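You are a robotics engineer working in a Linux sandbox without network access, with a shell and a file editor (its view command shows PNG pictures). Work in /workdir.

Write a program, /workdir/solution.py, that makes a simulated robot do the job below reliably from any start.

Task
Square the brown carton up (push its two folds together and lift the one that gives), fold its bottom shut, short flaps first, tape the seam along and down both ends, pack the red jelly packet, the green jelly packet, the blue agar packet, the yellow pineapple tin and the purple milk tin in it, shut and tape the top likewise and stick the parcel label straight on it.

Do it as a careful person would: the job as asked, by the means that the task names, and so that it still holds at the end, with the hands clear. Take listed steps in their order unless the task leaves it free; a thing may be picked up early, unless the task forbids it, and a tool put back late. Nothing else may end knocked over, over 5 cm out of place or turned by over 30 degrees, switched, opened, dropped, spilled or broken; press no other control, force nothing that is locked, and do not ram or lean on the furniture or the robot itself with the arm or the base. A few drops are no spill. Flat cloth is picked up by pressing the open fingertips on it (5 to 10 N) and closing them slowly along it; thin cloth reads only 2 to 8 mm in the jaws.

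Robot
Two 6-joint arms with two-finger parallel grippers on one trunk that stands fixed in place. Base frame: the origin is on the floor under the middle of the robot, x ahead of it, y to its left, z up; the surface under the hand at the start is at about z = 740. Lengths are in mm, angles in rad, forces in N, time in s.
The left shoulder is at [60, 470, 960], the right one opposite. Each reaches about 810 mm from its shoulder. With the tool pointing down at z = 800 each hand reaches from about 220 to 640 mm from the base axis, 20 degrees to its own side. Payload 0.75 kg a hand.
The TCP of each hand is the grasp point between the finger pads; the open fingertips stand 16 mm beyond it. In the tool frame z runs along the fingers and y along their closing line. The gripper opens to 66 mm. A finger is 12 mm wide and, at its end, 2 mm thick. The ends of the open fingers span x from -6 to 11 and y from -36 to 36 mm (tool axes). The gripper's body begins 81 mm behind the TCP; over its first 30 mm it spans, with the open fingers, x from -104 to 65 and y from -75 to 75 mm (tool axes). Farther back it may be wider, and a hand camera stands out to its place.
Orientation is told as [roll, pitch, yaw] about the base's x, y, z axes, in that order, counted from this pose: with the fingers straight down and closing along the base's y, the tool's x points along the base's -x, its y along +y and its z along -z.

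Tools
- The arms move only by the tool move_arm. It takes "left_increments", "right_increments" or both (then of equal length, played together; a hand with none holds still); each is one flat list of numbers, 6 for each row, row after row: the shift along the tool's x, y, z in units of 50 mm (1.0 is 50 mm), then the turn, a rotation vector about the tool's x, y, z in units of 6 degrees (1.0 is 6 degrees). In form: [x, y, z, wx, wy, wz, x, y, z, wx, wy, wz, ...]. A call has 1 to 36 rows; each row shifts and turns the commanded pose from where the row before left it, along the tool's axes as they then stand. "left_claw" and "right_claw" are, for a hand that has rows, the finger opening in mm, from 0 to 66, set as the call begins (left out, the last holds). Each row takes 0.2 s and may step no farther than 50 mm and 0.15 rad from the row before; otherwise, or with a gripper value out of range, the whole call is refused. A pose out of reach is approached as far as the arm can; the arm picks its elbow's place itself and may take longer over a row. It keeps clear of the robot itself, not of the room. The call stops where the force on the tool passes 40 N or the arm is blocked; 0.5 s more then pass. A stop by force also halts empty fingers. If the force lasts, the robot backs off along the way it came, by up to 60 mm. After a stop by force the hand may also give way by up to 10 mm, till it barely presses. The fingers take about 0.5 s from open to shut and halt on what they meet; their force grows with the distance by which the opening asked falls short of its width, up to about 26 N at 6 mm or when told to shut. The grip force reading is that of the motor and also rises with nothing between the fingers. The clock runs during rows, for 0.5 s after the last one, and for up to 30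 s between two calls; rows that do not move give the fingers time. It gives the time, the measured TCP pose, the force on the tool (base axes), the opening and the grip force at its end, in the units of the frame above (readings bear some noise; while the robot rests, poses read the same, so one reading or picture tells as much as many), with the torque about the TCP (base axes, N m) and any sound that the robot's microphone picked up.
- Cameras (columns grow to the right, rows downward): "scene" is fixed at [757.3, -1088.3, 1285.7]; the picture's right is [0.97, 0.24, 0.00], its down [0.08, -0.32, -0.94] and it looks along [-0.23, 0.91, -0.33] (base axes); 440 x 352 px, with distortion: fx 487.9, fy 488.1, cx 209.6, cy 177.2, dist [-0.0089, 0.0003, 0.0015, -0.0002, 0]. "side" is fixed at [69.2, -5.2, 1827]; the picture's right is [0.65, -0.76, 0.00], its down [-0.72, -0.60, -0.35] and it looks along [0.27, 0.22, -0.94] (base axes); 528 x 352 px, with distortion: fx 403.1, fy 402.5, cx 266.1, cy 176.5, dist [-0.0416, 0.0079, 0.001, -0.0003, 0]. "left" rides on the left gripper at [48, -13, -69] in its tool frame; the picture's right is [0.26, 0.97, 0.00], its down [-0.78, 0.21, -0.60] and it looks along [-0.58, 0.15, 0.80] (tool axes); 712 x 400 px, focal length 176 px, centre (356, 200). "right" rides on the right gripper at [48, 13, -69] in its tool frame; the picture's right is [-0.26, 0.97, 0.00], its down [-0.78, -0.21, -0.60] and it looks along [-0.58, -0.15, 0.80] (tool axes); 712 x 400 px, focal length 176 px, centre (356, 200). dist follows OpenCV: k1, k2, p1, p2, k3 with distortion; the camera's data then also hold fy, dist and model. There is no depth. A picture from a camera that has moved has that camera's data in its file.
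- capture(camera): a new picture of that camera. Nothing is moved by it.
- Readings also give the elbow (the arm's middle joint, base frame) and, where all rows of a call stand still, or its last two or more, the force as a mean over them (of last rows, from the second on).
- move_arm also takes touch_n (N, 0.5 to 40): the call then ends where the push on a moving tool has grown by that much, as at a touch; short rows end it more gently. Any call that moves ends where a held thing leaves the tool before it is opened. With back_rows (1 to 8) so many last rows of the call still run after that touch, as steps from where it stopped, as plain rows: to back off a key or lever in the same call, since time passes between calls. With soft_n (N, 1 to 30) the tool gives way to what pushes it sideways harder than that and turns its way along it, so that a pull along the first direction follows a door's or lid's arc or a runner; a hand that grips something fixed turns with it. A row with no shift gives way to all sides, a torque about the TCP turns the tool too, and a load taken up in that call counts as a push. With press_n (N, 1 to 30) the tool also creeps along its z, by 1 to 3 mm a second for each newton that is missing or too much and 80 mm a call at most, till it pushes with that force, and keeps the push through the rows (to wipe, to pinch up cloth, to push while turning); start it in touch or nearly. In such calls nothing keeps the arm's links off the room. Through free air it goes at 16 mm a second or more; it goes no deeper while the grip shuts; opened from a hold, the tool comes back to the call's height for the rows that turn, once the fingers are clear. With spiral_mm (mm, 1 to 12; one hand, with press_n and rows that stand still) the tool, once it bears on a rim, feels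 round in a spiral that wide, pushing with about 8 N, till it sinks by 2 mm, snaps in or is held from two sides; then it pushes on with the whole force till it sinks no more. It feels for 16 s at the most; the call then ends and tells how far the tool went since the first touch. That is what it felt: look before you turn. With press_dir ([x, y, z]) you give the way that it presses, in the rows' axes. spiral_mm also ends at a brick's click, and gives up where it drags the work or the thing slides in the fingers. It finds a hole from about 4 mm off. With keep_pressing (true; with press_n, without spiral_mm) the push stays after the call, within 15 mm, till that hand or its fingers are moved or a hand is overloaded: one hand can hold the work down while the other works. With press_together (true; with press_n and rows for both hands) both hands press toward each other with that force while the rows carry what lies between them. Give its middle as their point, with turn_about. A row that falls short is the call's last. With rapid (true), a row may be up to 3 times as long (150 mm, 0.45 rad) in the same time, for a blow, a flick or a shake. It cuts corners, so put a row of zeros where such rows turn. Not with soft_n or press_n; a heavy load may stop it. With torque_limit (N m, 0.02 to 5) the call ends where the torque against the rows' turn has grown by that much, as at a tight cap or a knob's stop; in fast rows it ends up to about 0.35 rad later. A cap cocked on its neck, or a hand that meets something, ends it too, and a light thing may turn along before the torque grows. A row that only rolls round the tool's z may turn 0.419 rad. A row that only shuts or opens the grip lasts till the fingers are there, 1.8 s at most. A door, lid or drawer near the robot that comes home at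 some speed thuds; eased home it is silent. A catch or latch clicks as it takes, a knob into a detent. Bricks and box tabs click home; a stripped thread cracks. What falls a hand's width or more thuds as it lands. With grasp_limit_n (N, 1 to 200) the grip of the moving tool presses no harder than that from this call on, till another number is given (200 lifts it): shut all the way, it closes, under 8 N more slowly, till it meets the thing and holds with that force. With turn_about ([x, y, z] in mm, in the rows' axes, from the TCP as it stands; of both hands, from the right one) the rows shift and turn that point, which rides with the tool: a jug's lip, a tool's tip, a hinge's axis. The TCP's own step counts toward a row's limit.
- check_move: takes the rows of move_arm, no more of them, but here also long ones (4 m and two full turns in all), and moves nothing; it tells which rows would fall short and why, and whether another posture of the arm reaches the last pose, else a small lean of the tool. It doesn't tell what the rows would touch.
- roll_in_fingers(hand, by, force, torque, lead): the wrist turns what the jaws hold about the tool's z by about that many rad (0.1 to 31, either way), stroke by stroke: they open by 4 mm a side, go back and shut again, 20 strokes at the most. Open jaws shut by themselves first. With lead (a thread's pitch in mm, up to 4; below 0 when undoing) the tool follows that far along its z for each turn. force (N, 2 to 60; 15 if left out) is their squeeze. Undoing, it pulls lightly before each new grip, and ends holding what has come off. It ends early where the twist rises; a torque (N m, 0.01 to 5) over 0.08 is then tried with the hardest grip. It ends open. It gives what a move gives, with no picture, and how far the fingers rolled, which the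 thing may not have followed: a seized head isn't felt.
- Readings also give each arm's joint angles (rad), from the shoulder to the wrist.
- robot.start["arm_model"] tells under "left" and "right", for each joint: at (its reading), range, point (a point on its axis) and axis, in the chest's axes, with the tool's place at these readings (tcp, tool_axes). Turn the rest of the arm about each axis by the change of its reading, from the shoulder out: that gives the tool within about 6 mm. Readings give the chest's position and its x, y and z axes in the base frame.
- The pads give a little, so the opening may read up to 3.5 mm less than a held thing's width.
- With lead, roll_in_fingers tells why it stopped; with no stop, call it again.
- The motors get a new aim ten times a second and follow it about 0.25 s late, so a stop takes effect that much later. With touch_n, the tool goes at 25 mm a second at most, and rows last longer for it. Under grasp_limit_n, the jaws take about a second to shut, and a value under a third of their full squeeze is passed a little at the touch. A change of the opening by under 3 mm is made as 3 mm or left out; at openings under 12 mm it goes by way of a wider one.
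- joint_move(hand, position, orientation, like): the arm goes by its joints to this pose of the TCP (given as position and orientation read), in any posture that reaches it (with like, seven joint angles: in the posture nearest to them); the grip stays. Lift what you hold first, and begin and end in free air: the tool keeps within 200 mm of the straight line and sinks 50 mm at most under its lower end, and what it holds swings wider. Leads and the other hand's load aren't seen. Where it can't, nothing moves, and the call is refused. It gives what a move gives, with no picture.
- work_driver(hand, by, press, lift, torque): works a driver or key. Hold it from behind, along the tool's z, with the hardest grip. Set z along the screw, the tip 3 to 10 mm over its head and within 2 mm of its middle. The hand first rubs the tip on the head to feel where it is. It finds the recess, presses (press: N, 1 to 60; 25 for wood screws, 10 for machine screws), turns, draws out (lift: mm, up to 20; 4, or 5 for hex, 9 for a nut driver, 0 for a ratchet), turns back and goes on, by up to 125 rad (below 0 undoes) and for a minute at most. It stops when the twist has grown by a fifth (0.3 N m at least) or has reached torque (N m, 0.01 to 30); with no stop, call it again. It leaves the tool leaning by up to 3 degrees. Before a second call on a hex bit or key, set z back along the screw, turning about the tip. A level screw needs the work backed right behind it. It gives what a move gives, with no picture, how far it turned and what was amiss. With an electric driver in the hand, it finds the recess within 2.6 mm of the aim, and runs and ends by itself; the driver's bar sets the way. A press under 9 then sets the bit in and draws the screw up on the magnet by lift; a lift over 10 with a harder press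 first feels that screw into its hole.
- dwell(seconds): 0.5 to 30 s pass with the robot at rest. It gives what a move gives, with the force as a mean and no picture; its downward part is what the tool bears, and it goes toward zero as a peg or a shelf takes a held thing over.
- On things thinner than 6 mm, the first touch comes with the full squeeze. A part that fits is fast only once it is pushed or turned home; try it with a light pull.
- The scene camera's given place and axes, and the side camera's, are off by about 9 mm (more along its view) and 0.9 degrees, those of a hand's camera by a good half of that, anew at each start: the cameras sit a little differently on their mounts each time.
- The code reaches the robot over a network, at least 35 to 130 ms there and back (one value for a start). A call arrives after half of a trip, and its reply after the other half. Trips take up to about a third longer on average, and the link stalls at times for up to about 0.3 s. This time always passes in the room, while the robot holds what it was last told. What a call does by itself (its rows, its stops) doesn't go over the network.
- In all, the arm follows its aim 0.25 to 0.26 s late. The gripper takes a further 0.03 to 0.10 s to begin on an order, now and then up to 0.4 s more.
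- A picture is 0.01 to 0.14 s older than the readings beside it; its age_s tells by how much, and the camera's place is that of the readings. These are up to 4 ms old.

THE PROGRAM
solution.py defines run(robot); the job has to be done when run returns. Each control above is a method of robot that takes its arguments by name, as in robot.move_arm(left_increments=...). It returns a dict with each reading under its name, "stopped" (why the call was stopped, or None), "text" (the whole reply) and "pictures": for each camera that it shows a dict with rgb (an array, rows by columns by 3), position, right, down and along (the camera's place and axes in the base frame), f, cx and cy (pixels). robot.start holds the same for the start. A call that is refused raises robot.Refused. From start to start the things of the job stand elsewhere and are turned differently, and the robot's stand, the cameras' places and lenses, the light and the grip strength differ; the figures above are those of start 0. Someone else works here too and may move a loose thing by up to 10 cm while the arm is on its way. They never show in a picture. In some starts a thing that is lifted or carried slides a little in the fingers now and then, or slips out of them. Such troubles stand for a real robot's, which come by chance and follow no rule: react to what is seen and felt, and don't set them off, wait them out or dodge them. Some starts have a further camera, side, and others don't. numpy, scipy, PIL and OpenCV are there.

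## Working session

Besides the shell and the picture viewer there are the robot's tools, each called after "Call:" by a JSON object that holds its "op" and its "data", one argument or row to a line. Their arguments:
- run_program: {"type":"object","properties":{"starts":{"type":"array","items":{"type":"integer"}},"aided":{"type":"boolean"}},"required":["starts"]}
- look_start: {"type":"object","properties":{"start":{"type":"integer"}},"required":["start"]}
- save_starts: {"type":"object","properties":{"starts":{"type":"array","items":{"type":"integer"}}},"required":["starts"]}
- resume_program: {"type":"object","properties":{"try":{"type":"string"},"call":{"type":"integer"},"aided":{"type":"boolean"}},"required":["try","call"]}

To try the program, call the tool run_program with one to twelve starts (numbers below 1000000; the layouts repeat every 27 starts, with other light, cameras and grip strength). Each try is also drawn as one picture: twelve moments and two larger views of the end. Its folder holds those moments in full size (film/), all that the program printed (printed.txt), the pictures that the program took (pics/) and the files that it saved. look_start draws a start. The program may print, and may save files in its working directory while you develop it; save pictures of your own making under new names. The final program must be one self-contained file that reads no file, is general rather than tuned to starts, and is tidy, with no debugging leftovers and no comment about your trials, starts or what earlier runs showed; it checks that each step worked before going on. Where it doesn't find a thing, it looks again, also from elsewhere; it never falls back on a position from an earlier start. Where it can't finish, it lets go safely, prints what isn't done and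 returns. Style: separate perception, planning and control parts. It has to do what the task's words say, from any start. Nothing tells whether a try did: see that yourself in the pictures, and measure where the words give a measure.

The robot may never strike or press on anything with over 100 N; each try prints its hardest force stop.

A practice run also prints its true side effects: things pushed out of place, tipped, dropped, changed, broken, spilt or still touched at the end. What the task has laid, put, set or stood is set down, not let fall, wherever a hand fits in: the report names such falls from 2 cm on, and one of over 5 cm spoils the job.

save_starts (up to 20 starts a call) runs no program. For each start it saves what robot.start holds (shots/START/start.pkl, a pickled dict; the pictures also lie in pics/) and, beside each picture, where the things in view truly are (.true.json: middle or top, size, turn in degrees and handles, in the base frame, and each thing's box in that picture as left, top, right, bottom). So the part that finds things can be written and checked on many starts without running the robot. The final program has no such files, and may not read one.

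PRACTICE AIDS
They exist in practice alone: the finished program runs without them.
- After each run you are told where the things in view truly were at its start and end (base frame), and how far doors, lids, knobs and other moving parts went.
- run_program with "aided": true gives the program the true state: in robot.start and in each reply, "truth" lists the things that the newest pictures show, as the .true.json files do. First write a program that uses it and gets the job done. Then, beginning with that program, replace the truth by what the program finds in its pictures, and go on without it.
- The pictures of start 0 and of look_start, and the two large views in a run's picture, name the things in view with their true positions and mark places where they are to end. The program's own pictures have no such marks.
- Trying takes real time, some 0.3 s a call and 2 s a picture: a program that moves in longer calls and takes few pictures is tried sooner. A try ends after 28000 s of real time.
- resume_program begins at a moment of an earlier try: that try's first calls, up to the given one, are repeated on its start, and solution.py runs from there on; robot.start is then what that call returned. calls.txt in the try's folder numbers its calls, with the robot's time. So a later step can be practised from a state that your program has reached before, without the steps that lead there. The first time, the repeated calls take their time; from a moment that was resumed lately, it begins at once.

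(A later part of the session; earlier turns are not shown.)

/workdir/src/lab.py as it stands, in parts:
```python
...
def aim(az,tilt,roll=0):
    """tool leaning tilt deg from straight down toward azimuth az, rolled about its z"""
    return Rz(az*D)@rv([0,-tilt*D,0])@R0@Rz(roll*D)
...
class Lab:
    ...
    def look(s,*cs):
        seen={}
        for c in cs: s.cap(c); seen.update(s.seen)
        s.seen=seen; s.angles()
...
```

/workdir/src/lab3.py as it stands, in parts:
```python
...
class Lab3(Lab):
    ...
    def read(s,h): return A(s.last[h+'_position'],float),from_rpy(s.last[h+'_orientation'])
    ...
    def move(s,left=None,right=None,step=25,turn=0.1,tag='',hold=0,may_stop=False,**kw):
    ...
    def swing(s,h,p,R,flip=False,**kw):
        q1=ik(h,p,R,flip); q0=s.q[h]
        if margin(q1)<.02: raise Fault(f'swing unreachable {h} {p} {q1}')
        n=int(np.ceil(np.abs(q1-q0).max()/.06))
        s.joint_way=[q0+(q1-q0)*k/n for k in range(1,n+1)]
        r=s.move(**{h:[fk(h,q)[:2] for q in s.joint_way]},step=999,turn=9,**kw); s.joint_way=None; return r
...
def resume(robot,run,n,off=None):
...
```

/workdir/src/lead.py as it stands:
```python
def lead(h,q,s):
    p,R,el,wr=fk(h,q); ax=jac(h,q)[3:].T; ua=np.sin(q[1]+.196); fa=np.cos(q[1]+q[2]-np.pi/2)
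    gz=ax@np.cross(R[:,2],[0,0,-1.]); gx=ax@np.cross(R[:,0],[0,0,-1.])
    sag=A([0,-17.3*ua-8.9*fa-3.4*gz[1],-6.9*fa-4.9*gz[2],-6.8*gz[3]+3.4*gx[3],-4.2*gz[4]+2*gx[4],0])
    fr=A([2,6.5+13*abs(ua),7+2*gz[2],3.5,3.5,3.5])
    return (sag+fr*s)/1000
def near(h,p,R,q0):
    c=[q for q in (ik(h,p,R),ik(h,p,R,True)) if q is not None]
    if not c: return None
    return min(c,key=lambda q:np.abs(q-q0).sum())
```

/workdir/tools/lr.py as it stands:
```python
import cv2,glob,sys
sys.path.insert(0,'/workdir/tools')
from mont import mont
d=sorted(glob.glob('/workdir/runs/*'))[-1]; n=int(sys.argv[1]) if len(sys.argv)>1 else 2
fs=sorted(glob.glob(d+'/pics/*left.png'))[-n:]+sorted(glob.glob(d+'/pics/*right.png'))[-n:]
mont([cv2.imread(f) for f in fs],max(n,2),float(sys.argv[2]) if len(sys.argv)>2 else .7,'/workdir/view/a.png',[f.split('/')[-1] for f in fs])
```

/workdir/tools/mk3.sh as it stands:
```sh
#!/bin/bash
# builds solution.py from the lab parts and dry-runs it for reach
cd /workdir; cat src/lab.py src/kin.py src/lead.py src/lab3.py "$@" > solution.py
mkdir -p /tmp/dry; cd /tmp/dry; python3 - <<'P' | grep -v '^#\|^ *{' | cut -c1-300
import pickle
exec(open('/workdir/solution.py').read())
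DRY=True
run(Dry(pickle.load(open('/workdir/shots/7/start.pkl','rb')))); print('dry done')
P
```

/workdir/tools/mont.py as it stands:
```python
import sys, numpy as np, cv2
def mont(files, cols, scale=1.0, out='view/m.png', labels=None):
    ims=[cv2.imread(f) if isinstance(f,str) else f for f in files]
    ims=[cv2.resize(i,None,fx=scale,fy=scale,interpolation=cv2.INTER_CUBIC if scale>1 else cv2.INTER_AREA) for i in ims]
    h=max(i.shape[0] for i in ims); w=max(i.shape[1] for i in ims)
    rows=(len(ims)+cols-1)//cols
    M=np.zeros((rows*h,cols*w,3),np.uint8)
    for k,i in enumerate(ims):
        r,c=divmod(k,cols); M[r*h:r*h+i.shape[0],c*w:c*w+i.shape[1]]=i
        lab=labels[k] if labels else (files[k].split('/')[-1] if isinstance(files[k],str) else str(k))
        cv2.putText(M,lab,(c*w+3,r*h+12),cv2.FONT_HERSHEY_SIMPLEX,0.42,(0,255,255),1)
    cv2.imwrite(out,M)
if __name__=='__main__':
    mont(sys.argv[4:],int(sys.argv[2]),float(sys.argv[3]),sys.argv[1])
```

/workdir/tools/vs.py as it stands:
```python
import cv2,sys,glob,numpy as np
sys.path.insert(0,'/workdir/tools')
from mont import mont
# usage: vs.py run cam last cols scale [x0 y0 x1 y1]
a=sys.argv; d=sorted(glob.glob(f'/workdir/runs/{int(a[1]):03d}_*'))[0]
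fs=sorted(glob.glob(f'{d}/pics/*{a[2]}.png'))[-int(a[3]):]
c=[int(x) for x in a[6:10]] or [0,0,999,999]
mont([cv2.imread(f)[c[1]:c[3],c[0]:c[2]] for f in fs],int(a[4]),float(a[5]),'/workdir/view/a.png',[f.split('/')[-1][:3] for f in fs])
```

```bash
cd /workdir; grep -v "^    {" runs/072_start7/log.txt | cut -c1-200 | sed 's/ q=\[[^]]*\]//'; python3 tools/vs.py 72 scene 12 4 2.0 70 60 240 190; cp view/a.png view/b.png; python3 tools/lr.py 2 0.5; python3 -c "
import cv2,numpy as np
a=cv2.imread('view/a.png');b=cv2.imread('view/b.png');w=max(a.shape[1],b.shape[1])
cv2.imwrite('view/a.png',np.vstack([np.pad(x,((0,0),(0,w-x.shape[1]),(0,0))) for x in (b,a)]))"
```

```text
#379  l p=[362  16 923] e=[-0.1 -2.   2. ] er=[-0.  -0.3 -0. ] F=[-4  6  2] g=0/27 
#379  r p=[ 421 -151 1018] e=[-1.7 -1.9  3. ] er=[ 0.2 -1.   0.4] F=[-6 -5 -3] g=0/21 
   label u 11.9 v -32.3 z 892.0 -136.0 34 [863.0, 921.0]
#382  l p=[363  14 902] e=[ 0.1 -4.1  4. ] er=[-0.5 -0.1 -0.1] F=[ 0 -2  3] g=0/27 
   label u 13.3 v -33.7 z 872.0 -136.0 35 [842.0, 901.0]
#384  l p=[360  22 881] e=[ 1.1 -0.9  0.5] er=[-0.1 -0.2  0.3] F=[ 2 -2  4] g=0/27 
   label u 9.7 v -30.2 z 857.0 -135.0 25 [834.0, 880.0]
#386  l p=[354  28 864] e=[ 0.9 -0.5 -0.5] er=[-0.   0.3  0.5] F=[1 0 2] g=0/27 
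   label u 3.3 v -29.6 z 849.0 -135.0 14 [834.0, 863.0]
#388  l p=[353  29 854] e=[ 2.1 -2.1  5. ] er=[-0.6 -0.6  0.3] F=[-5  7  7] g=0/28 
   label u 1.9 v -29.7 z 843.0 -135.0 1 [834.0, 852.0]
#391  r p=[409 -39 862] e=[ 0.1 -1.6  2.3] er=[ 0.2 -0.8  0.4] F=[1 1 3] g=0/21 
#392  r p=[408 -41 853] e=[-0.8 -3.3  4.9] er=[ 0.2 -0.4  0.1] F=[-2 -4 18] g=0/21 
   label u 1.9 v -29.7 z 843.0 -135.0 0 [834.0, 852.0]
#395  r p=[410 -35 853] e=[ 17.8 -15.4   5. ] er=[-0.1 -1.1 -1.3] F=[ -3 -11  15] g=0/21 
   label u 1.9 v -29.7 z 843.0 -135.0 0 [834.0, 852.0]
#397  l p=[351  28 858] e=[ 0.8 -2.3  2.9] er=[-0.2 -0.3  0.3] F=[ 3 -4 -8] g=12/0 
   label u 1.2 v -29.0 z 843.0 -135.0 0 [834.0, 851.0]
#400  l p=[327  55 860] e=[ 1.6 -1.4  0.9] er=[-0.3 -0.2  0.4] F=[ 4 -7 -4] g=12/0 
   label u -0.9 v -29.7 z 835.0 -135.0 0 [834.0, 836.0]
#402  l p=[293  91 908] e=[ 1.8 -1.   0.1] er=[-0.2 -0.   0.5] F=[ 3 -5 -5] g=12/0 
   label u -0.9 v -29.7 z 835.0 -135.0 0 [834.0, 836.0]
#405  r p=[374   7 853] e=[ 22.3 -14.5   4.6] er=[ 0.3 -1.4 -1.6] F=[  0 -10  12] g=0/21 
   label u -51.9 v -25.0 z 835.0 -138.0 0 [834.0, 836.0]
#407  r p=[388 -18 969] e=[-0.1 -2.4  4.3] er=[ 0.4 -0.9  0. ] F=[ 0  2 -4] g=0/21 
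   label u -56.8 v -27.2 z 835.0 -139.0 0 [834.0, 836.0]
```

View /workdir/view/a.png

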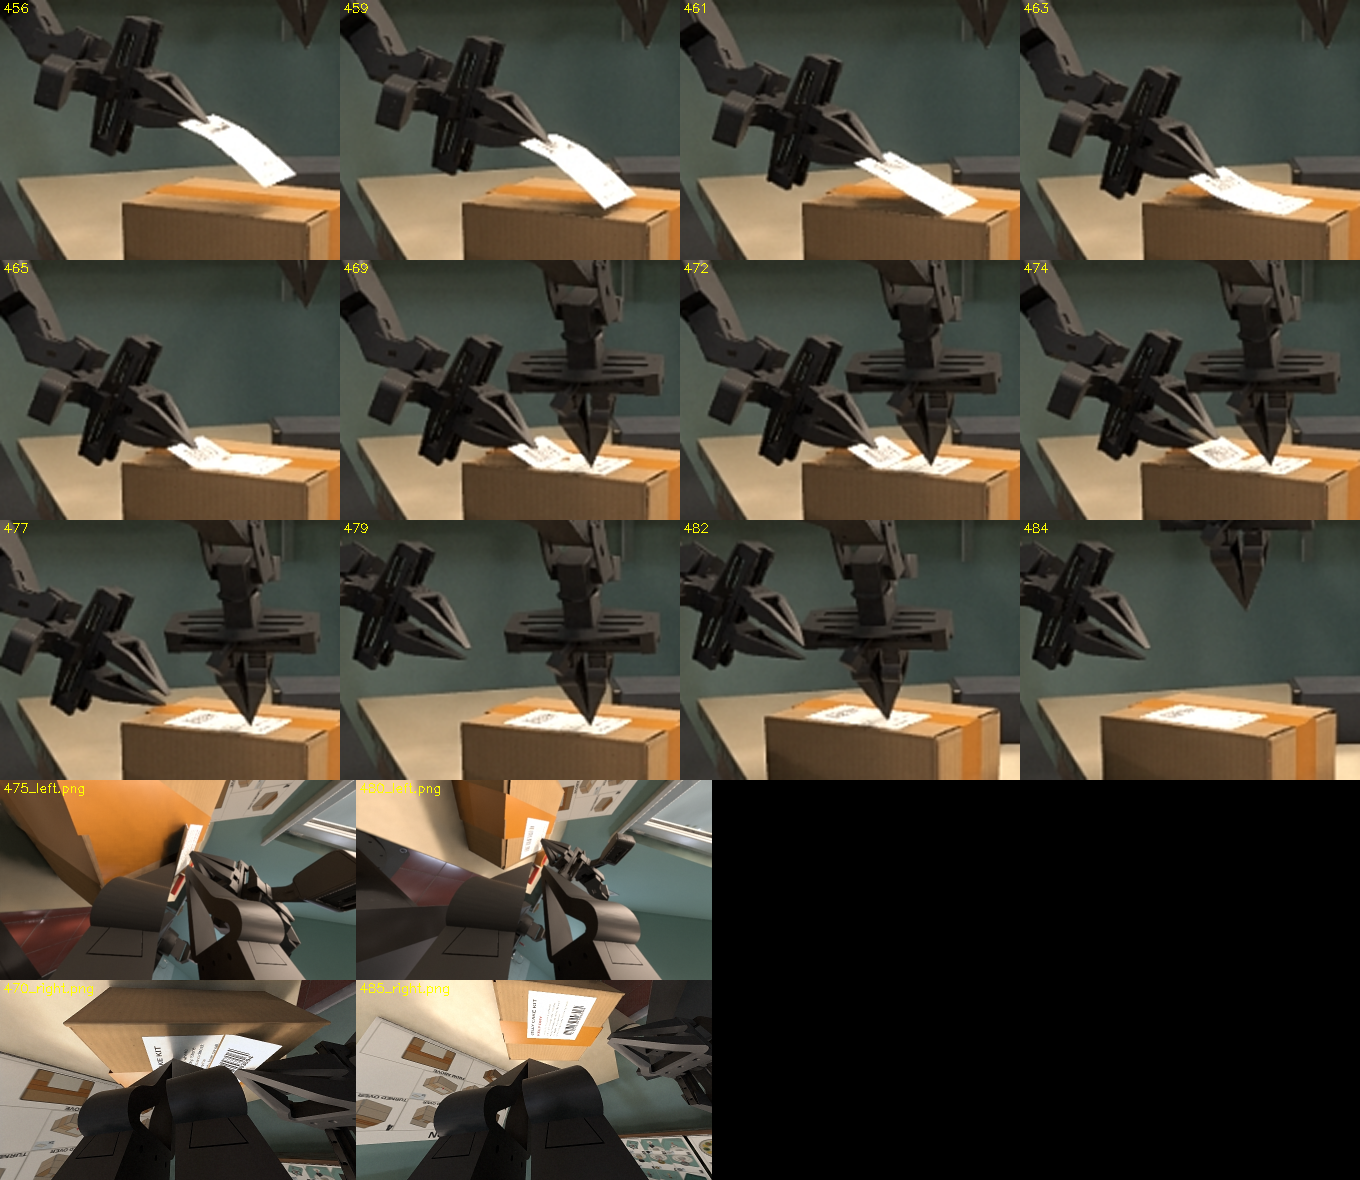

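```bash
cd /workdir; tail -1 runs/072_start7/calls.txt | cut -c1-100; cat > exp/l4.py <<'P'
DRY=False
def job(robot):
    L=resume(robot,72,409)
    L.move(left=((330,260,1000),aim(-30,60,90)))
    L.swing('right',(640,-80,1040),aim(20,95),True,right_claw=66); L.look('right')
    L.move(right=((660,-110,1000),aim(20,95))); L.look('right')
    L.move(right=((640,-10,1000),aim(20,95))); L.look('right')
P
tools/mk3.sh exp/gun.py exp/l4.py
```

```text
409 700.7 s capture
dry done
```

Call:
{"op": "resume_program", "data": {
  "try": "072_start7",
  "call": 409,
  "aided": true
}}

```text
start 7: the program ran to its end; ended at 713 s after 7 calls; force stops 0; side effects: none; picture: runs/073_start7/film.png
truly, at the start (base frame, mm): brown carton middle [440.0, -13.0, 742.0], turned -96.0 degrees; red jelly packet middle [299.0, 198.0, 755.0], turned -99.0 degrees; brown carton inside top [401.0, -9.0, 818.0], turned -96.0 degrees; green jelly packet middle [414.0, 221.0, 755.0], turned -92.0 degrees; blue agar packet middle [407.0, 323.0, 752.0], turned -88.0 degrees; yellow pineapple tin middle [320.0, 332.0, 758.0], turned -97.0 degrees; purple milk tin middle [369.0, -496.0, 757.0], turned -90.0 degrees; parcel label middle [583.0, 287.0, 815.0], turned -105.0 degrees; brown carton back bottom flap middle [341.0, -153.0, 751.0], turned to 0.0 degrees (shut 90.0, open 0.0); brown carton front bottom flap middle [357.0, -4.0, 742.0], turned to 0.0 degrees (shut 90.0, open 0.0); brown carton left bottom flap middle [364.0, 26.0, 748.0], turned to 0.0 degrees (shut 90.0, open 0.0); brown carton back wall middle [425.0, -162.0, 751.0], turned to 178.0 degrees (shut 90.0, open 0.0); brown carton right bottom flap middle [342.0, -183.0, 744.0], turned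 to -0.0 degrees (shut 90.0, open 0.0); brown carton left wall middle [444.0, 17.0, 748.0], turned to 2.0 degrees (shut 90.0, open 0.0); brown carton right wall middle [421.0, -192.0, 744.0], turned to 2.0 degrees (shut 90.0, open 0.0); brown carton back top flap middle [508.0, -171.0, 751.0], turned to 0.0 degrees (shut 90.0, open 0.0)
truly, at the end (base frame, mm): brown carton middle [436.0, 104.0, 787.0], turned -49.0 degrees; parcel label middle [355.0, 33.0, 835.0], turned -139.0 degrees; carton leaflet middle [759.0, -33.0, 873.0], turned -88.0 degrees; brown carton left top flap middle [334.0, 106.0, 829.0], turned to 90.0 degrees (shut 90.0, open 0.0); brown carton left wall middle [309.0, 134.0, 787.0], turned to 88.8 degrees (shut 90.0, open 0.0); brown carton front top flap middle [407.0, 80.0, 833.0], turned to 90.3 degrees (shut 90.0, open 0.0); brown carton right top flap middle [423.0, 1.0, 829.0], turned to 90.0 degrees (shut 90.0, open 0.0); brown carton back top flap middle [350.0, 27.0, 833.0], turned to 90.3 degrees (shut 90.0, open 0.0); brown carton right wall middle [448.0, -28.0, 787.0], turned to 88.8 degrees (shut 90.0, open 0.0); brown carton back wall middle [321.0, 2.0, 787.0], turned to 91.2 degrees (shut 90.0, open 0.0); brown carton back bottom flap middle [350.0, 27.0, 742.0], turned to 90.0 degrees (shut 90.0, open 0.0); label feeder middle [608.0, 280.0, 777.0], turned -105.0 degrees
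truly, parts that move: brown carton back bottom flap turns from 90 (shut) to 0 (open) degrees: 0 at the start, 0 to 90.1 on the way, 90 at the end; brown carton front bottom flap turns from 90 (shut) to 0 (open) degrees: 0 at the start, 0 to 0 on the way, 0 at the end; brown carton left bottom flap turns from 90 (shut) to 0 (open) degrees: 0 at the start, 0 to 0 on the way, 0 at the end; brown carton back wall turns from 90 (shut) to 0 (open) degrees: 178 at the start, 91.2 to 178 on the way, 91.2 at the end; brown carton right bottom flap turns from 90 (shut) to 0 (open) degrees: -0 at the start, -0 to -0 on the way, -0 at the end; brown carton left wall turns from 90 (shut) to 0 (open) degrees: 2 at the start, 2 to 88.8 on the way, 88.8 at the end; brown carton right wall turns from 90 (shut) to 0 (open) degrees: 2 at the start, 2 to 88.8 on the way, 88.8 at the end; brown carton back top flap turns from 90 (shut) to 0 (open) degrees: 0 at the start, 0 to 90.3 on the way, 90.3 at the end
```

```bash
cd /workdir; cat > /tmp/card.py <<'P'
exec(open('/workdir/tools/ana.py').read())
fs=sorted(glob.glob('/workdir/runs/073_start7/pics/*right.png'))[-3:]
ims=[cv2.rotate(cv2.imread(f),cv2.ROTATE_180) for f in fs]
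mont(ims,2,1.0,'/workdir/view/a.png',['a','b','c'])
P
python3 /tmp/card.py
```

```text
(no output)
```

View /workdir/view/a.png

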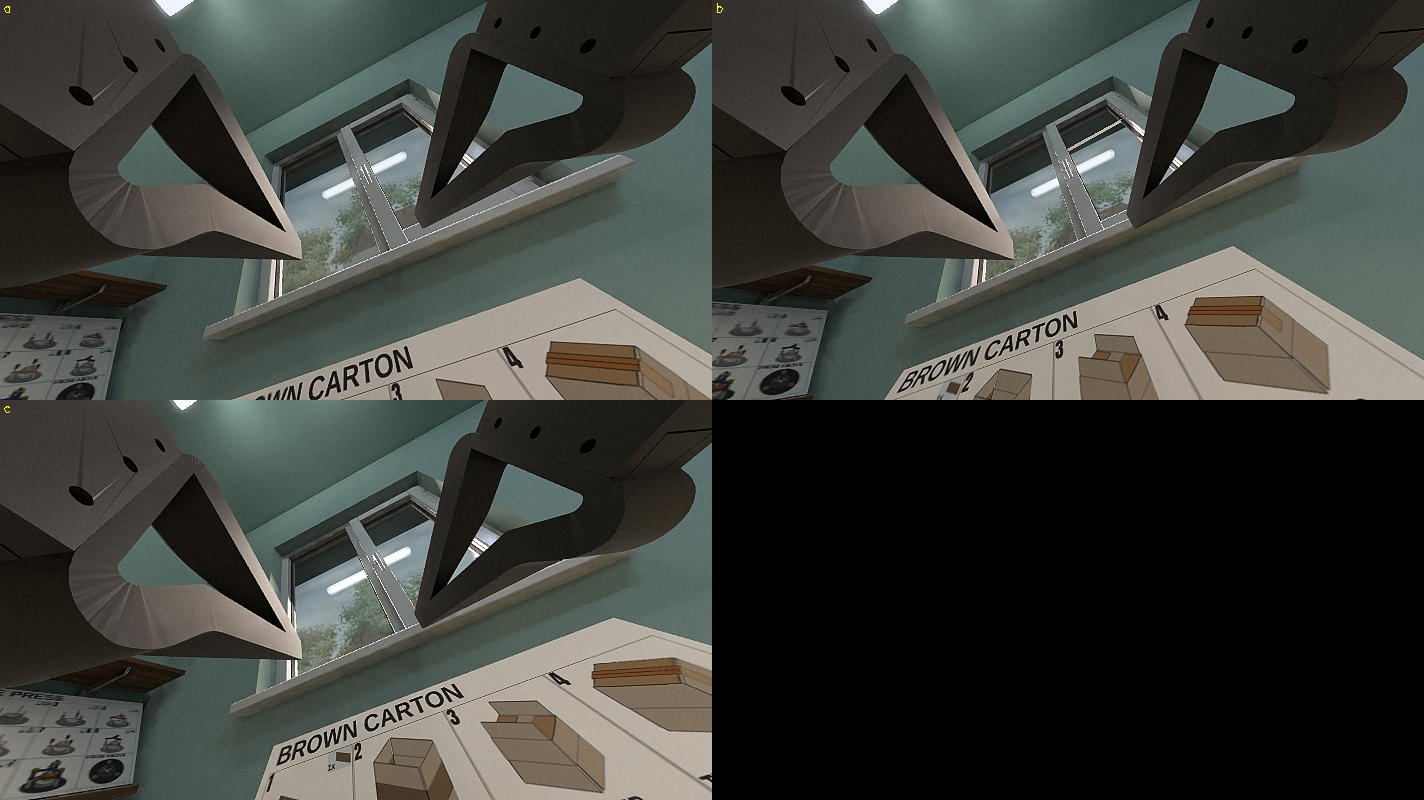

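```bash
cd /workdir; for f in e2 e4 e8 t4 f9; do echo "## $f"; cat exp/$f.py; done
```

```text
## e2
def run(robot):
    L=resume(robot,8,5)
    yaw=-96.; O=A([440,-13,740.]); U=A([np.cos(yaw*D),np.sin(yaw*D),0]); W=A([0,0,1.]); V=np.cross(W,U)
    P=lambda u,v,w: O+u*U+v*V+w*W
    RL=aim(yaw,15); RR=aim(yaw+180,10)
    for d in (3,6,9):
        L.move(left=(P(-114+d,0,19),RL),right=(P(254-d,0,21),RR),step=4)
    L.look('left','right')
    for th in (6,12,20,35,50):
        t=th*D; c=150*np.cos(t); s=150*np.sin(t)
        L.move(left=(P(-105,0,19),aim(yaw,15+max(0,th-20))),right=(P(105+c-12,0,19+s),aim(yaw+180,10+th*.5)),step=6,tag=f'th{th}')
        L.look('scene')
    for th in (70,90,105):
        t=th*D; c=140*np.cos(t); s=140*np.sin(t)
        L.move(left=(P(-118,0,19),aim(yaw,45)),right=(P(105+c+5,0,s+15),aim(yaw+180,45)),step=8,tag=f'th{th}')
        L.look('scene')
    L.move(right=(P(180,0,160),aim(yaw+180,45)),step=5)
    L.look('scene','side')
    L.wait(5)
    L.look('scene','side')
## e4
def run(robot):
    L=resume(robot,9,21)
    yaw=-96.; O=A([440,-13,740.]); U=A([np.cos(yaw*D),np.sin(yaw*D),0]); W=A([0,0,1.]); V=np.cross(W,U)
    P=lambda u,v,w: O+u*U+v*V+w*W
    p,R=L.des['right']; tip=p+R@A([-5,0,14])
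    def at(tip,tilt): R=aim(yaw+180,tilt); return (tip-R@A([-5,0,14]),R)
    L.move(right=[at(tip,t) for t in (30,15,0)],turn=.06); L.look('scene')
    for th in (80,90,96):
        t=th*D
        L.move(right=at(P(105+135*np.cos(t)-8,0,135*np.sin(t)),0),step=6); L.look('scene')
    L.wait(10); L.look('scene')
    for th in (80,65,45):
        t=th*D
        L.move(right=at(P(105+135*np.cos(t)+8,0,135*np.sin(t)),0),step=6); L.look('scene')
    L.by('right',U*40); L.look('scene')
    L.wait(10); L.look('scene')
## e8
def run(robot):
    L=resume(robot,15,26)
    yaw=-96.; O=A([440,-13,740.]); U=A([np.cos(yaw*D),np.sin(yaw*D),0]); W=A([0,0,1.]); V=np.cross(W,U)
    P=lambda u,v,w: O+u*U+v*V+w*W
    def lt(u,w,tilt): R=aim(yaw,tilt); return (P(u,0,w)-R@A([-6,0,16]),R)
    def rt(u,w,tilt): R=aim(yaw+180,tilt); return (P(u,0,w)-R@A([-5,0,14]),R)
    for d in (8,18,30,40,46):
        L.move(left=lt(105-208*np.cos(d*D),12+208*np.sin(d*D),45+min(20,d)),right=rt(100,135,d*.7),step=8,tag=str(d)); L.look('scene')
    L.move(left=lt(-30,160,65),step=4); L.look('scene')
    for u,w in ((-60,140),(-80,115),(-95,90),(-105,70),(-115,60),(-135,60)):
        L.move(left=lt(u,w,60),right=rt(103,130,30),step=5); L.look('scene')
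    L.move(right=rt(140,140,30)); L.look('scene')
## t4
Z=A([0,0,1.])
def box(yaw): U=A([np.cos(yaw*D),np.sin(yaw*D),0]); return U,np.cross(Z,U)
def path(P): return {h:[p[h] for p in P] for h in SH}
def run(robot):
    L=resume(robot,22,53)
    U,V=box(-95); C0=A([443,22,740.])+10*U+78*Z
    def hands(C,yaw,a,t0=60,back=0,half=105):
        U,V=box(yaw); R=aim(yaw+90,t0-a); G=C+rv(-a*D*U)@(-102*V)
        return {h:(G-s*half*U-back*R[:,2],R) for h,s in (('left',1),('right',-1))}
    L.move(**path([hands(C0+Z*130-V*50,-95,0,30),hands(C0,-95,0,55,45),hands(C0,-95,0,60,25)]),left_claw=40,right_claw=40)
    L.move(**hands(C0,-95,0),step=10)
    L.move(**hands(C0,-95,0),left_claw=0,right_claw=0,hold=5,grasp_limit_n=12); L.look('scene')
    C1=A([392,-5,740+121.])
    def at(a):
        k=a/90; c=C0*(1-k)+C1*k; c[2]=740+121*np.sin(a*D)+77*np.cos(a*D)+15
        return hands(c,-95+10*k,a)
    L.move(**path([at(a) for a in range(0,91,10)]),step=15); L.look('scene')
    L.move(**hands(C1-Z*2,-85,90),step=5); L.look('scene')
    L.move(**hands(C1,-85,90),left_claw=20,right_claw=20,hold=4); L.look('scene')
    L.move(**path([hands(C1,-85,90,t) for t in (80,100,110)])); L.look('scene')
    L.move(**hands(C1,-85,90,110),left_claw=0,right_claw=0,hold=5); L.look('scene')
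    C2=A([410,0,861.])
    L.move(**path([hands(C1+Z*8,-85,90,110),hands(C2+Z*8,-60,90,110),hands(C2-Z*2,-60,90,110)]),step=10); L.look('scene')
    L.move(**hands(C2,-60,90,110),left_claw=30,right_claw=30,hold=4); L.look('scene')
    L.move(**hands(C2+Z*45,-60,90,110)); L.look('scene','left','right')
## f9
DRY=False
def job(robot):
    L=resume(robot,24,66)
    def hands(C,yaw,a,t0=60,back=0,half=107):
        U,V=box(yaw); R=aim(yaw+90,t0-a); G=C+rv(-a*D*U)@(-102*V)
        return {h:(G-s*half*U-back*R[:,2],R) for h,s in (('left',1),('right',-1))}
    C1=A([396,0,861.]); C2=A([402,-10,861.]); yaw=-50
    L.move(**path([hands(C1+Z*8,-85,90,110),hands(C2+Z*8,-68,90,118),hands(C2+Z*8,yaw,90,118),hands(C2-Z*2,yaw,90,118)]),step=10)
    L.move(**hands(C2,yaw,90,118),left_claw=30,right_claw=30,hold=4)
    L.move(**hands(C2+Z*40,yaw,90,118))
    def where():
        L.look('scene')
        if DRY: return A([415,0,0.]),-50,*box(-50)
        t=L.truth['brown carton']; U,V=box(t['yaw']); C=A([*t['centre'][:2],0])+76.5*V; print(C,t['yaw']); return C,t['yaw'],U,V
    C,yaw,U,V=where()
    def ft(u,z,v=22,tilt=18):
        R=aim(yaw+90,tilt)
        return {h:(C-s*u*U+v*V+z*Z-R@A([0,0,16]),R) for h,s in (('left',1),('right',-1))}
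    L.move(**path([ft(156,995,10,25),ft(156,950)]),left_claw=66,right_claw=66)
    L.move(**path([ft(135,945),ft(108,935),ft(100,915),ft(101,878)]),step=10)
    L.move(**ft(103,878),left_claw=0,right_claw=0,grasp_limit_n=12,hold=10)
    L.move(**ft(103,878),left_claw=50,right_claw=50,hold=3)
    L.move(**path([ft(99,930),ft(120,1000,10,25)]),step=15)
    C,yaw,U,V=where()
    def tip(u,v,z,az,tilt,F=(0,0)): R=aim(az,tilt); return (C+u*U+v*V+z*Z-R@A([0,0,16]),R,F[0]*V+F[1]*Z)
    lt=lambda u,v,z,F=(0,0):tip(u,v,z,-90,45,F)
    rt=lambda u,v,z,F=(0,0):tip(u,v,z,90,45,F)
    L.move(left=[lt(-80,50,1020),lt(-20,100,1005),lt(0,100,964)],right=[rt(80,-50,1020),rt(20,-100,1005),rt(0,-100,964)],left_claw=4,right_claw=4); L.look('scene')
    for ph in (0,12,30,50,70,90):
        r=58; t=7; v=76.5-r*np.sin(ph*D)+t*np.cos(ph*D); z=906+r*np.cos(ph*D)+t*np.sin(ph*D)
        f=np.interp(ph,[0,12,88],[1,3.5,6]); c,s=f*np.cos(ph*D),-f*np.sin(ph*D)
        L.move(left=lt(0,v,z,(-c,s)),right=rt(0,-v,z,(c,s)),step=6,tag=str(ph))
        if ph in(12,50,90): L.look('scene')
    L.wait(5)
    L.move(left=[lt(0,30,950),lt(-20,30,1000)],right=[rt(0,-30,950),rt(60,-120,1020)],step=10)
    C,yaw,U,V=where()
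    L.move(left=[lt(40,0,985)],left_claw=62)
    L.move(left=[lt(40,0,950,(0,-3)),lt(40,0,912,(0,-15))],step=6); L.look('scene','left')
```

```bash
cd /workdir; for f in g18 h4 p2 p3 p4; do echo "## $f"; cat exp/$f.py; done
```

```text
## g18
DRY=False
def job(robot):
    L=resume(robot,44,114)
    C=A([422,8,0.]); yaw=-52; U,V=box(yaw)
    at,lk=stroke(L,C,yaw)
    def tip(u,v,z,az,tilt,F=(0,0)): R=aim(az,tilt); return (C+u*U+v*V+z*Z-R@A([0,0,16]),R,F[0]*V+F[1]*Z)
    L.move(left=[tip(30,0,914,-114,55,(0,-18))],turn=.04)
    L.move(right=at(-123,852,0,v=-4),step=5)
    L.move(right=at(-121,852,-3,fu=11,v=-7),step=5,hold=3); lk('scene')
    L.move(right=[at(-121,903,0,fu=11,v=-7)],step=6); lk('scene')
    L.move(right=[at(-122,905,5,fu=2),at(-122,932,8,fu=2),at(-85,932,8,fu=3)],step=6); lk('scene')
    L.move(right=[at(-85,921,8,fz=-14,fu=2)],step=4,hold=2); lk('scene')
    L.move(left=[tip(30,0,918,-114,55),tip(30,15,960,-114,55),tip(-10,110,1000,-100,55)],step=10); lk('scene','left')
    L.move(right=at(0,921,15,fz=-13,fu=2.5),step=7); lk('scene')
    L.move(right=at(96,921,45,fz=-9,fu=2.5),step=7); lk('scene','left')
    L.move(left=[tip(-35,0,970,-75,45),tip(-35,0,925,-75,45)],step=15)
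    L.move(left=[tip(-35,0,914,-75,45,(0,-4)),tip(-35,0,912,-75,45,(0,-20))],step=4); lk('scene')
    L.move(right=[at(100,922,58,fu=3),at(138,922,62,fu=3),at(138,898,66,fu=1,fz=-2)],step=5); lk('scene')
    L.move(right=[at(121,896,68,fu=-8,fz=-1)],step=5); lk('scene')
    L.move(right=at(121,851,68,fu=-8,fz=-2),step=5); lk('scene')
    L.move(right=at(121,853,34,fu=-5),step=5,turn=.05); lk('scene')
    L.move(right=[at(160,853,40),at(200,950,30,v=-100)],step=15); lk('scene')
    L.move(left=[tip(-35,0,918,-75,45),tip(-35,0,980,-75,45),tip(-150,0,990,-60,40)],left_claw=66); lk('left','scene')
## h4
DRY=False
def job(robot):
    L=resume(robot,58,155)
    def hands(cx,cy,z,yaw,roll,sw,out=0,f=0,g=66,spin=180):
        o={}; U,V=box(yaw); d=unit(108.75*U-78.5*V); B=rv(roll*D*d)
        for h,s in (('left',1),('right',-1)):
            b=s*unit(U-V); R=B@frame(b,x=-Z)@Ry(sw*D)@Rz(-s*spin*D)
            o[h]=(A([cx,cy,z])+B@(-s*(108.75*U-78.5*V)+(g/2-out)*b-22*Z)-R@A([0,0,16]),R,s*f*d)
        return o
    def where(yaw0):
        L.look('scene')
        if DRY: return A([405,0,0.]),yaw0,*box(yaw0)
        t=L.truth['brown carton']; w=[L.truth[f'brown carton {n} wall']['centre'] for n in('left','right')]
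        C=A([*np.mean(w,0)[:2],0]); d=A(w[1])-w[0]; yaw=np.arctan2(d[1],d[0])/D; yaw=yaw0+(yaw-yaw0+90)%180-90; print(C,yaw); return C,yaw,*box(yaw)
    F=12; x,y,yaw=420.5,7,-52
    L.move(**path([hands(x,y,960,yaw,0,35,70,spin=k) for k in (0,60,120,180)]),turn=.14)
    L.move(**path([hands(x,y,861,yaw,0,35,45),hands(x,y,861,yaw,0,35,4)]),left_claw=66,right_claw=66,step=10)
    L.move(**hands(x,y,861,yaw,0,35,1,F),hold=2)
    L.move(**path([hands(415,5,935,-52,0,30,1,F)]+[hands(415,5,935,-52,r,30-r/3,1,F) for r in range(15,91,15)])); L.look('scene')
    L.move(**path([hands(415,5,935,-52,r,30-r/3,1,F) for r in range(105,181,15)])); L.look('scene')
    L.move(**path([hands(402,0,880,-48,180,-35,1,F),hands(402,0,805,-48,180,-35,1,F)]),step=15); L.look('scene')
    L.move(**hands(402,0,785,-48,180,-35,1,F),step=5)
    L.move(**path([hands(402,0,785,-48,180,-35,2,0),hands(402,0,800,-48,180,-35,50,0)]),step=7)
    C,yaw,U,V=where(-120)
    def pin(C,yaw,z,tilt=25,u=107):
        U,V=box(yaw); R=aim(yaw+90,tilt)
        return {h:(C-s*u*U+z*Z,R) for h,s in (('left',1),('right',-1))}
    L.move(**hands(402,0,940,-48,180,-45,60,0))
    L.move(**pin(C,yaw,970))
    L.move(**pin(C,yaw,885),left_claw=40,right_claw=40,step=15)
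    L.move(**pin(C,yaw,885),left_claw=0,right_claw=0,hold=6,grasp_limit_n=12)
    C2=A([405,3,0.])
    L.move(**path([pin(C,yaw,895)]+[pin(C+(C2-C)*k,yaw+(-46-yaw)*k,895) for k in (.25,.5,.75,1)]+[pin(C2,-46,883)]),step=12)
    L.move(**pin(C2,-46,885),left_claw=30,right_claw=30,hold=4)
    L.move(**pin(C2,-46,940)); C,yaw,U,V=where(-46)
    def ft(u,z,F=(0,0),tilt=22):
        R=aim(yaw+90,tilt)
        return {h:(C-s*u*U+z*Z-R@A([0,0,16]),R,-s*F[0]*U+F[1]*Z) for h,s in (('left',1),('right',-1))}
    L.move(**path([ft(85,925),ft(85,885)]),left_claw=4,right_claw=4)
    for ph in (0,30,60,90,110):
        r=55; t=6; c,s=np.cos(ph*D),np.sin(ph*D)
        L.move(**ft(107+r*s-t*c,828+r*c+t*s,(2*c,-2*s)),step=8)
    L.look('scene'); L.wait(3); L.move(**path([ft(150,890),ft(120,960)])); C,yaw,U,V=where(-46)
    def tip(u,v,z,az,tilt,F=(0,0)): R=aim(az,tilt); return (C+u*U+v*V+z*Z-R@A([0,0,16]),R,F[0]*V+F[1]*Z)
    lt=lambda u,v,z,F=(0,0):tip(u,v,z,-60,35,F)
    rt=lambda u,v,z,F=(0,0):tip(u,v,z,70,35,F)
    L.move(left=[lt(-40,55,950),lt(0,55,887)],right=[rt(40,-50,950),rt(0,-50,887)]); L.look('scene')
    for ph in (0,30,60,90,110):
        r=55; t=6; c,s=np.cos(ph*D),np.sin(ph*D); v=76.5+r*s-t*c; z=831+r*c+t*s
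        L.move(left=lt(0,v,z,(3*c,-3*s)),right=rt(0,-v,z,(-3*c,-3*s)),step=8)
    L.look('scene'); L.wait(3)
    L.move(left=[lt(0,125,890),lt(-60,140,980)],right=[rt(0,-125,890),rt(60,-160,980)]); where(-46); L.wait(10); L.look('scene','left')
## p2
DRY=False
def job(robot):
    L=resume(robot,61,199)
    C=A([403.5,2,0.]); yaw=-47; U,V=box(yaw)
    T={'red':(299,198,-99,30,50),'green':(414,221,-92,30,50),'blue':(407,323,-88,24,42),'yellow':(320,332,-90,36,52),'purple':(369,-496,70,34,48)}
    cells=[('purple','right',-4,15,25,0,743.5),('red','left',60,29,28,15,747),('green','left',60,-29,28,-15,747),('blue','left',-64,-26,8,-8,747),('yellow','left',-68,28,8,15,747)]
    for n,h,u,v,tilt,lean,floor in cells:
        x,y,az,H,W=T[n]; R=aim(az,tilt); p=A([x,y,740+H-1.])
        L.move(**{h:[(L.des[h][0]*[1,1,0]+1000*Z,L.des[h][1]),(p+200*Z,R),(p+45*Z,R)],h+'_claw':66},step=40,turn=.14)
        L.move(**{h:(p,R)},step=12); L.claw(h,0,n=7,grasp_limit_n=10); L.load[h]=1
        Q=rv(lean*D*U)@aim(yaw+(90 if h=='right' else 0),tilt); mid=R.T@A([0,0,1-H/2])
        q=C+u*U+v*V+(floor+H/2+W/2*np.sin(abs(lean)*D)+5)*Z-Q@mid
        L.move(**{h:[(p+30*Z,R),(p*[1,1,0]+950*Z,R),(q*[1,1,0]+950*Z,Q),(q+50*Z,Q)]},step=30,turn=.12)
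        L.move(**{h:(q,Q)},step=10); L.look('scene',h)
        L.load[h]=0; L.claw(h,W+6,n=3)
        L.move(**{h:[(q-30*Q[:,2],Q),(q*[1,1,0]+950*Z,Q)]},step=20); L.look(h)
        print([(k[:6],B@(A(t['centre'])-C),t['yaw'],t['tilt']) for k,t in L.seen.items() if 'packet' in k or ' tin' in k for B in [A([U,V,Z])] if np.linalg.norm((A(t['centre'])-C)[:2])<120])
        if h=='right': L.move(right=((350,-300,1000),aim(40,10)))
## p3
DRY=False
def job(robot):
    L=resume(robot,63,250)
    C=A([403,0.5,0.]); yaw=-48; U,V=box(yaw)
    L.move(left=((300,200,1000),aim(-60,20)))
    T={'purple':(305,-537,-30,34,48)}
    for n,h,u,v,tilt,lean,floor in [('purple','right',-6,15,0,15,743.5)]:
        x,y,az,H,W=T[n]; R=aim(az,tilt); p=A([x,y,740+H-1.])
        L.move(**{h:[(p+200*Z,R),(p+45*Z,R)],h+'_claw':66},step=40,turn=.14)
        L.move(**{h:(p,R)},step=12); L.claw(h,0,n=7,grasp_limit_n=10); L.load[h]=1
        Q=rv(lean*D*U)@aim(yaw,tilt); mid=R.T@A([0,0,1-H/2])
        q=C+u*U+v*V+(floor+H/2+W/2*np.sin(abs(lean)*D)+5)*Z-Q@mid
        L.move(**{h:[(p+30*Z,R),(p*[1,1,0]+950*Z,R),(q*[1,1,0]+950*Z,Q),(q+50*Z,Q)]},step=30,turn=.12)
        L.move(**{h:(q,Q)},step=10)
        L.load[h]=0; L.claw(h,W+6,n=3)
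        L.move(**{h:[(q-30*Q[:,2],Q),(q*[1,1,0]+950*Z,Q)]},step=20); L.look(h)
        print([(k[:6],B@(A(t['centre'])-C),t['yaw'],t['tilt']) for k,t in L.seen.items() if 'packet' in k or ' tin' in k for B in [A([U,V,Z])] if np.linalg.norm((A(t['centre'])-C)[:2])<120])
    def tip(u,v,z,az,tilt,F=(0,0,0)): R=aim(az,tilt); return (C+u*U+v*V+z*Z-R@A([0,0,16]),R,F[0]*U+F[1]*V+F[2]*Z)
    rs=lambda u,z,v=-35:tip(u-33,v,z,yaw+90,22)
    ls=lambda u,z,tilt=45:tip(-u,25,z,-90,tilt)
    L.move(left=[ls(200,950,35),ls(195,850)],right=[rs(195,950),rs(190,852)],left_claw=4,right_claw=66); L.look('scene')
    def arc(ph,r,t): c,s=np.cos(ph*D),np.sin(ph*D); return 107-r*s+t*c,828+r*c+t*s
    L.move(left=[ls(*arc(ph,60,6)) for ph in (-60,-45,-30,-15,0)],right=[rs(*x) for x in ((176,852),(162,866),(146,878),(128,885),(109,888))],step=10); L.look('scene')
    L.move(left=[ls(*arc(ph,r,6)) for ph,r in ((20,58),(40,54),(60,48),(80,42),(100,38))],right=[rs(*arc(ph,60,2)) for ph in (5,10,15,20,25)],step=10); L.look('scene')
    L.move(right=[rs(*arc(ph,62,2)) for ph in (45,65,85)]+[rs(33,833),rs(33,824)],step=10); L.look('scene','right')
    L.move(left=[ls(72,880),ls(120,950),tip(-30,170,950,-90,45),tip(0,165,855,-90,45)],step=20); L.look('scene','right')
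    def arl(ph,r,t): c,s=np.cos(ph*D),np.sin(ph*D); return 76.5-r*s+t*c,831+r*c+t*s
    def lt(ph): f=np.interp(ph,[-60,0,88],[0,3,6]); return tip(-10,*arl(ph,55,7),-90,45,(0,-f*np.cos(ph*D),-f*np.sin(ph*D)))
    L.move(left=[lt(ph) for ph in (-60,-45,-30,-15,0,15,30)],step=8); L.look('scene')
    L.move(left=[lt(ph) for ph in (50,70,90)],step=8); L.look('scene','right')
    L.move(right=[rs(33,900),tip(20,-170,950,90,45),tip(0,-165,855,90,45)],step=20); L.look('scene')
    def rt(ph): f=np.interp(ph,[-60,0,88],[0,3,6]); v,z=arl(ph,55,7); return tip(10,-v,z,90,45,(0,f*np.cos(ph*D),-f*np.sin(ph*D)))
    L.move(right=[rt(ph) for ph in (-60,-45,-30,-15,0,15,30,50,70,90)],right_claw=4,step=8); L.look('scene')
    L.wait(4)
    L.move(left=[tip(-10,30,875,-90,45),tip(-30,30,925,-90,45)],right=[tip(10,-30,875,90,45),tip(60,-120,945,90,45)],step=10); L.look('scene')
    L.move(left=tip(40,0,910,-90,45),left_claw=62)
    L.move(left=[tip(40,0,875,-90,45,(0,0,-3)),tip(40,0,837,-90,45,(0,0,-15))],step=6); L.look('scene','left')
## p4
DRY=False
def job(robot):
    L=resume(robot,64,259)
    def where(yaw0=-47):
        L.look('scene')
        if DRY: return A([403,0,0.]),yaw0,*box(yaw0)
        t=L.truth['brown carton']; U,V=box(t['yaw']); C=A([*t['centre'][:2],0])-76.5*V; print(C,t['yaw']); return C,t['yaw'],U,V
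    C,yaw,U,V=where()
    def tip(u,v,z,az,tilt,F=(0,0,0),lean=0): R=rv(lean*D*V)@aim(az,tilt); return (C+u*U+v*V+z*Z-R@A([0,0,16]),R,F[0]*U+F[1]*V+F[2]*Z)
    def arc(ph,r,t,hinge=107,z=828): c,s=np.cos(ph*D),np.sin(ph*D); return hinge-r*s+t*c,z+r*c+t*s
    def sf(u,z,F=(0,0)): return {h:tip(-s*u,0,z,-s*90,50,(s*F[0],0,F[1])) for h,s in (('left',1),('right',-1))}
    L.move(**path([sf(190,950),sf(195,848)]),left_claw=4,right_claw=4)
    def sa(ph,r): f=np.interp(ph,[-60,0,90],[0,1.5,2]); return sf(*arc(ph,r,6),(f*np.cos(ph*D),-f*np.sin(ph*D)))
    L.move(**path([sa(ph,62) for ph in (-65,-45,-30,-15,0)]),step=10); L.look('scene')
    L.move(**path([sa(ph,r) for ph,r in ((20,60),(40,56),(60,52),(80,48),(100,46),(112,44))]),step=10); L.look('scene'); L.wait(2)
    L.move(left=sa(97,40)['left'],right=[sf(66,840)['right'],sf(80,900)['right']],step=15); C,yaw,U,V=where()
    rs=lambda u,z,v=-35:tip(u-33,v,z,yaw+90,22)
    L.move(right=[rs(60,900),rs(52,865)],right_claw=66); L.look('right')
    L.move(right=[rs(46,845),rs(35,832),rs(33,824)],step=8); L.look('scene','right')
    L.move(left=[sf(75,850)['left'],sf(110,930)['left'],tip(-30,170,950,-90,45),tip(0,165,855,-90,45)],step=20); L.look('scene','right')
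    def lt(ph): f=np.interp(ph,[-60,0,88],[0,2.5,6]); return tip(-10,*arc(ph,55,7,76.5,831),-90,45,(0,-f*np.cos(ph*D),-f*np.sin(ph*D)))
    L.move(left=[lt(ph) for ph in (-60,-45,-30,-15,0,15,30)],step=8); L.look('scene')
    L.move(left=[lt(ph) for ph in (50,70,90)]+[(*lt(90)[:2],-14*Z)],step=8); L.look('scene','right')
    L.move(right=[rs(33,900),tip(20,-170,950,90,45)],step=20)
    L.move(right=tip(0,-165,855,90,45),right_claw=4); L.look('scene')
    def rt(ph): f=np.interp(ph,[-60,0,88],[0,2.5,6]); v,z=arc(ph,55,7,76.5,831); return tip(10,-v,z,90,45,(0,f*np.cos(ph*D),-f*np.sin(ph*D)))
    L.move(right=[rt(ph) for ph in (-60,-45,-30,-15,0,15,30,50,70,90)],step=8); L.look('scene')
    L.wait(4)
    L.move(left=[tip(-10,30,875,-90,45),tip(-30,30,925,-90,45)],right=[tip(10,-30,875,90,45),tip(60,-120,945,90,45)],step=10); C,yaw,U,V=where()
    L.move(left=tip(40,0,910,-90,45),left_claw=62)
    L.move(left=[tip(40,0,875,-90,45,(0,0,-3)),tip(40,0,837,-90,45,(0,0,-15))],step=6); L.look('scene','left')
```

```bash
cd /workdir; ls runs/009_start7; grep -H "resume(" exp/e*.py exp/t*.py | sed 's/ *L=//' ; for f in e1 e6 e7; do echo "## $f"; cat exp/$f.py; done; for r in 008 009 015 016 017 018; do echo "== $r $(head -c 0 /dev/null)"; grep -o "^#[0-9]*" runs/${r}_start7/log.txt | sed -n '1p;$p' | tr '\n' ' '; done
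```

```text
calls.txt
film
film.png
log.txt
pics
printed.txt
solution.py
state.pkl
exp/e2.py:resume(robot,8,5)
exp/e4.py:resume(robot,9,21)
exp/e5.py:resume(robot,15,26)
exp/e7.py:resume(robot,15,41)
exp/e8.py:resume(robot,15,26)
exp/t1.py:resume(robot,19,52)
exp/t2.py:resume(robot,19,52)
exp/t3.py:resume(robot,19,52)
exp/t4.py:resume(robot,22,53)
## e1
def run(robot):
    print(os.getcwd(), os.path.exists('/workdir/src/lab.py'))
    L=Lab(robot)
    L.jm('right',(420,-200,950),aim(0,0))
    for i in range(3): L.move(right=L.cmd['right'],tag='zero')
    for d in ([0,0,5],[0,0,5],[0,0,5],[0,0,5],[0,0,-5],[0,0,-5],[0,0,-5],[0,0,-5],[5,0,0],[5,0,0],[-5,0,0],[-5,0,0],[0,5,0],[0,5,0],[0,-5,0],[0,-5,0]):
        L.move(right=(L.cmd['right'][0]+d,L.cmd['right'][1]),tag=str(d))
    L.move(right=((520,-300,900),aim(0,20)))
    L.move(right=((560,-230,830),aim(60,20))); L.cap('right')
    L.move(right=((620,-165,825),aim(10,0))); L.cap('right')
    L.move(right=((640,-135,825),aim(10,-15))); L.cap('right')
    L.move(right=((640,-135,850),aim(-60,0)));
    L.move(right=((610,-130,825),aim(-80,0))); L.cap('right')
    L.move(right=((480,-165,940),aim(10,0))); L.cap('right')
    L.move(right=((400,-165,840),aim(10,0))); L.cap('right')
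    L.move(right=((400,-260,840),aim(30,0))); 
    L.move(right=((450,-260,830),aim(80,20))); L.cap('right')
    L.move(right=((400,-260,950),aim(30,0))); 
    L.move(left=((560,300,950),aim(-20,30)))
    L.move(left=((680,150,900),aim(-15,55))); L.cap('left')
    L.move(left=((700,130,940),aim(-15,55))); L.cap('left')
    L.move(left=((690,50,900),aim(-20,60))); L.cap('left')
    L.move(left=((665,50,830),aim(-20,60))); L.cap('left')
    L.move(left=((560,300,950),aim(-20,30)))
    L.move(left=((470,470,830),aim(-19,60))); L.cap('left')
    L.move(left=((530,455,845),aim(-19,20))); L.cap('left')
## e6
def run(robot):
    L=Lab2(robot)
    yaw=-96.; O=A([440,-13,740.]); U=A([np.cos(yaw*D),np.sin(yaw*D),0]); W=A([0,0,1.]); V=np.cross(W,U)
    P=lambda u,v,w: O+u*U+v*V+w*W
    def lt(u,w,tilt):
        R=aim(yaw,tilt); return (P(u,0,w)-R@A([-6,0,16])+W*17*np.sin(tilt*D),R)
    def rt(u,w,tilt,g=66):
        R=aim(yaw+180,tilt,90); s=np.sign(R[:,1]@U); return (P(u,0,w)-R@A([2,s*g/2,16]),R)
    L.jm('left',*lt(-120,120,15)); L.jm('right',*rt(262,120,20))
    L.move(left=[lt(-120,20,15),lt(-120,2,15)],right=[rt(264,20,20),rt(264,2,20)],step=15,left_claw=56)
    L.look('scene','right')
    L.move(left=lt(-95,2,15),right=rt(245,2,20),step=4); L.look('scene')
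    L.move(left=[lt(-95,2,15+k*5) for k in range(1,7)],right=[rt(-105+348*np.cos(k*3.5*D),2+348*np.sin(k*3.5*D),20) for k in range(1,7)],step=8); L.look('scene')
    for ul,ur,w in ((-85,205,122),(-75,190,124),(-65,175,126),(-60,156,126)):
        L.move(left=lt(ul,2,45),right=rt(ur,w,20),step=5); L.look('scene')
    L.look('right')
    L.move(right=rt(150,118,20),step=4); L.look('scene')
    L.move(left=lt(-80,3,45),step=4); L.look('scene')
## e7
def run(robot):
    L=resume(robot,15,41)
    yaw=-95.; O=A([442,-11,740.]); U=A([np.cos(yaw*D),np.sin(yaw*D),0]); W=A([0,0,1.]); V=np.cross(W,U)
    P=lambda u,v,w: O+u*U+v*V+w*W
    def lt(u,w,tilt):
        R=aim(yaw,tilt); return (P(u,0,w)-R@A([-6,0,16])+W*17*np.sin(tilt*D),R)
    def rt(u,w,tilt,back=0):
        R=aim(yaw+180,tilt,90); return (P(u,0,w)-R@A([2,0,2+back]),R)
    L.move(right=[rt(260,170,20),rt(218,103,45,50)],right_claw=30)
    L.move(right=rt(218,103,45),step=8); L.look('scene')
    for th,s in ((55,20),(70,45),(85,70),(90,75)):
        t=th*D
        L.move(left=lt(-103+s,2,45),right=rt(105+s+150*np.cos(t),150*np.sin(t)+2,45),step=6); L.look('scene')
    L.move(right=rt(172,142,45),step=4); L.look('scene')
    L.move(left=lt(-60,3,45),step=6); L.look('scene')
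    L.move(left=[lt(-80,40,45),lt(-190,200,45)]); L.look('scene')
    for th,r,tl in ((110,142,40),(135,142,30),(160,142,25),(176,142,25)):
        t=th*D
        L.move(right=rt(180+r*np.cos(t),r*np.sin(t)+4,tl),step=8); L.look('scene')
    L.move(right=[rt(180+r*np.cos(th*D),r*np.sin(th*D)+8,tl) for th,r,tl in ((150,150,25),(120,150,35),(95,152,45),(75,160,45))],step=10); L.look('scene')
    L.move(right=rt(260,200,45)); L.look('scene')
== 008 
#1 #27 == 009 
#6 #27 == 015 
#22 #38 == 016 
#27 #51 == 017 
#1 #21 == 018 
#42 #69 
```

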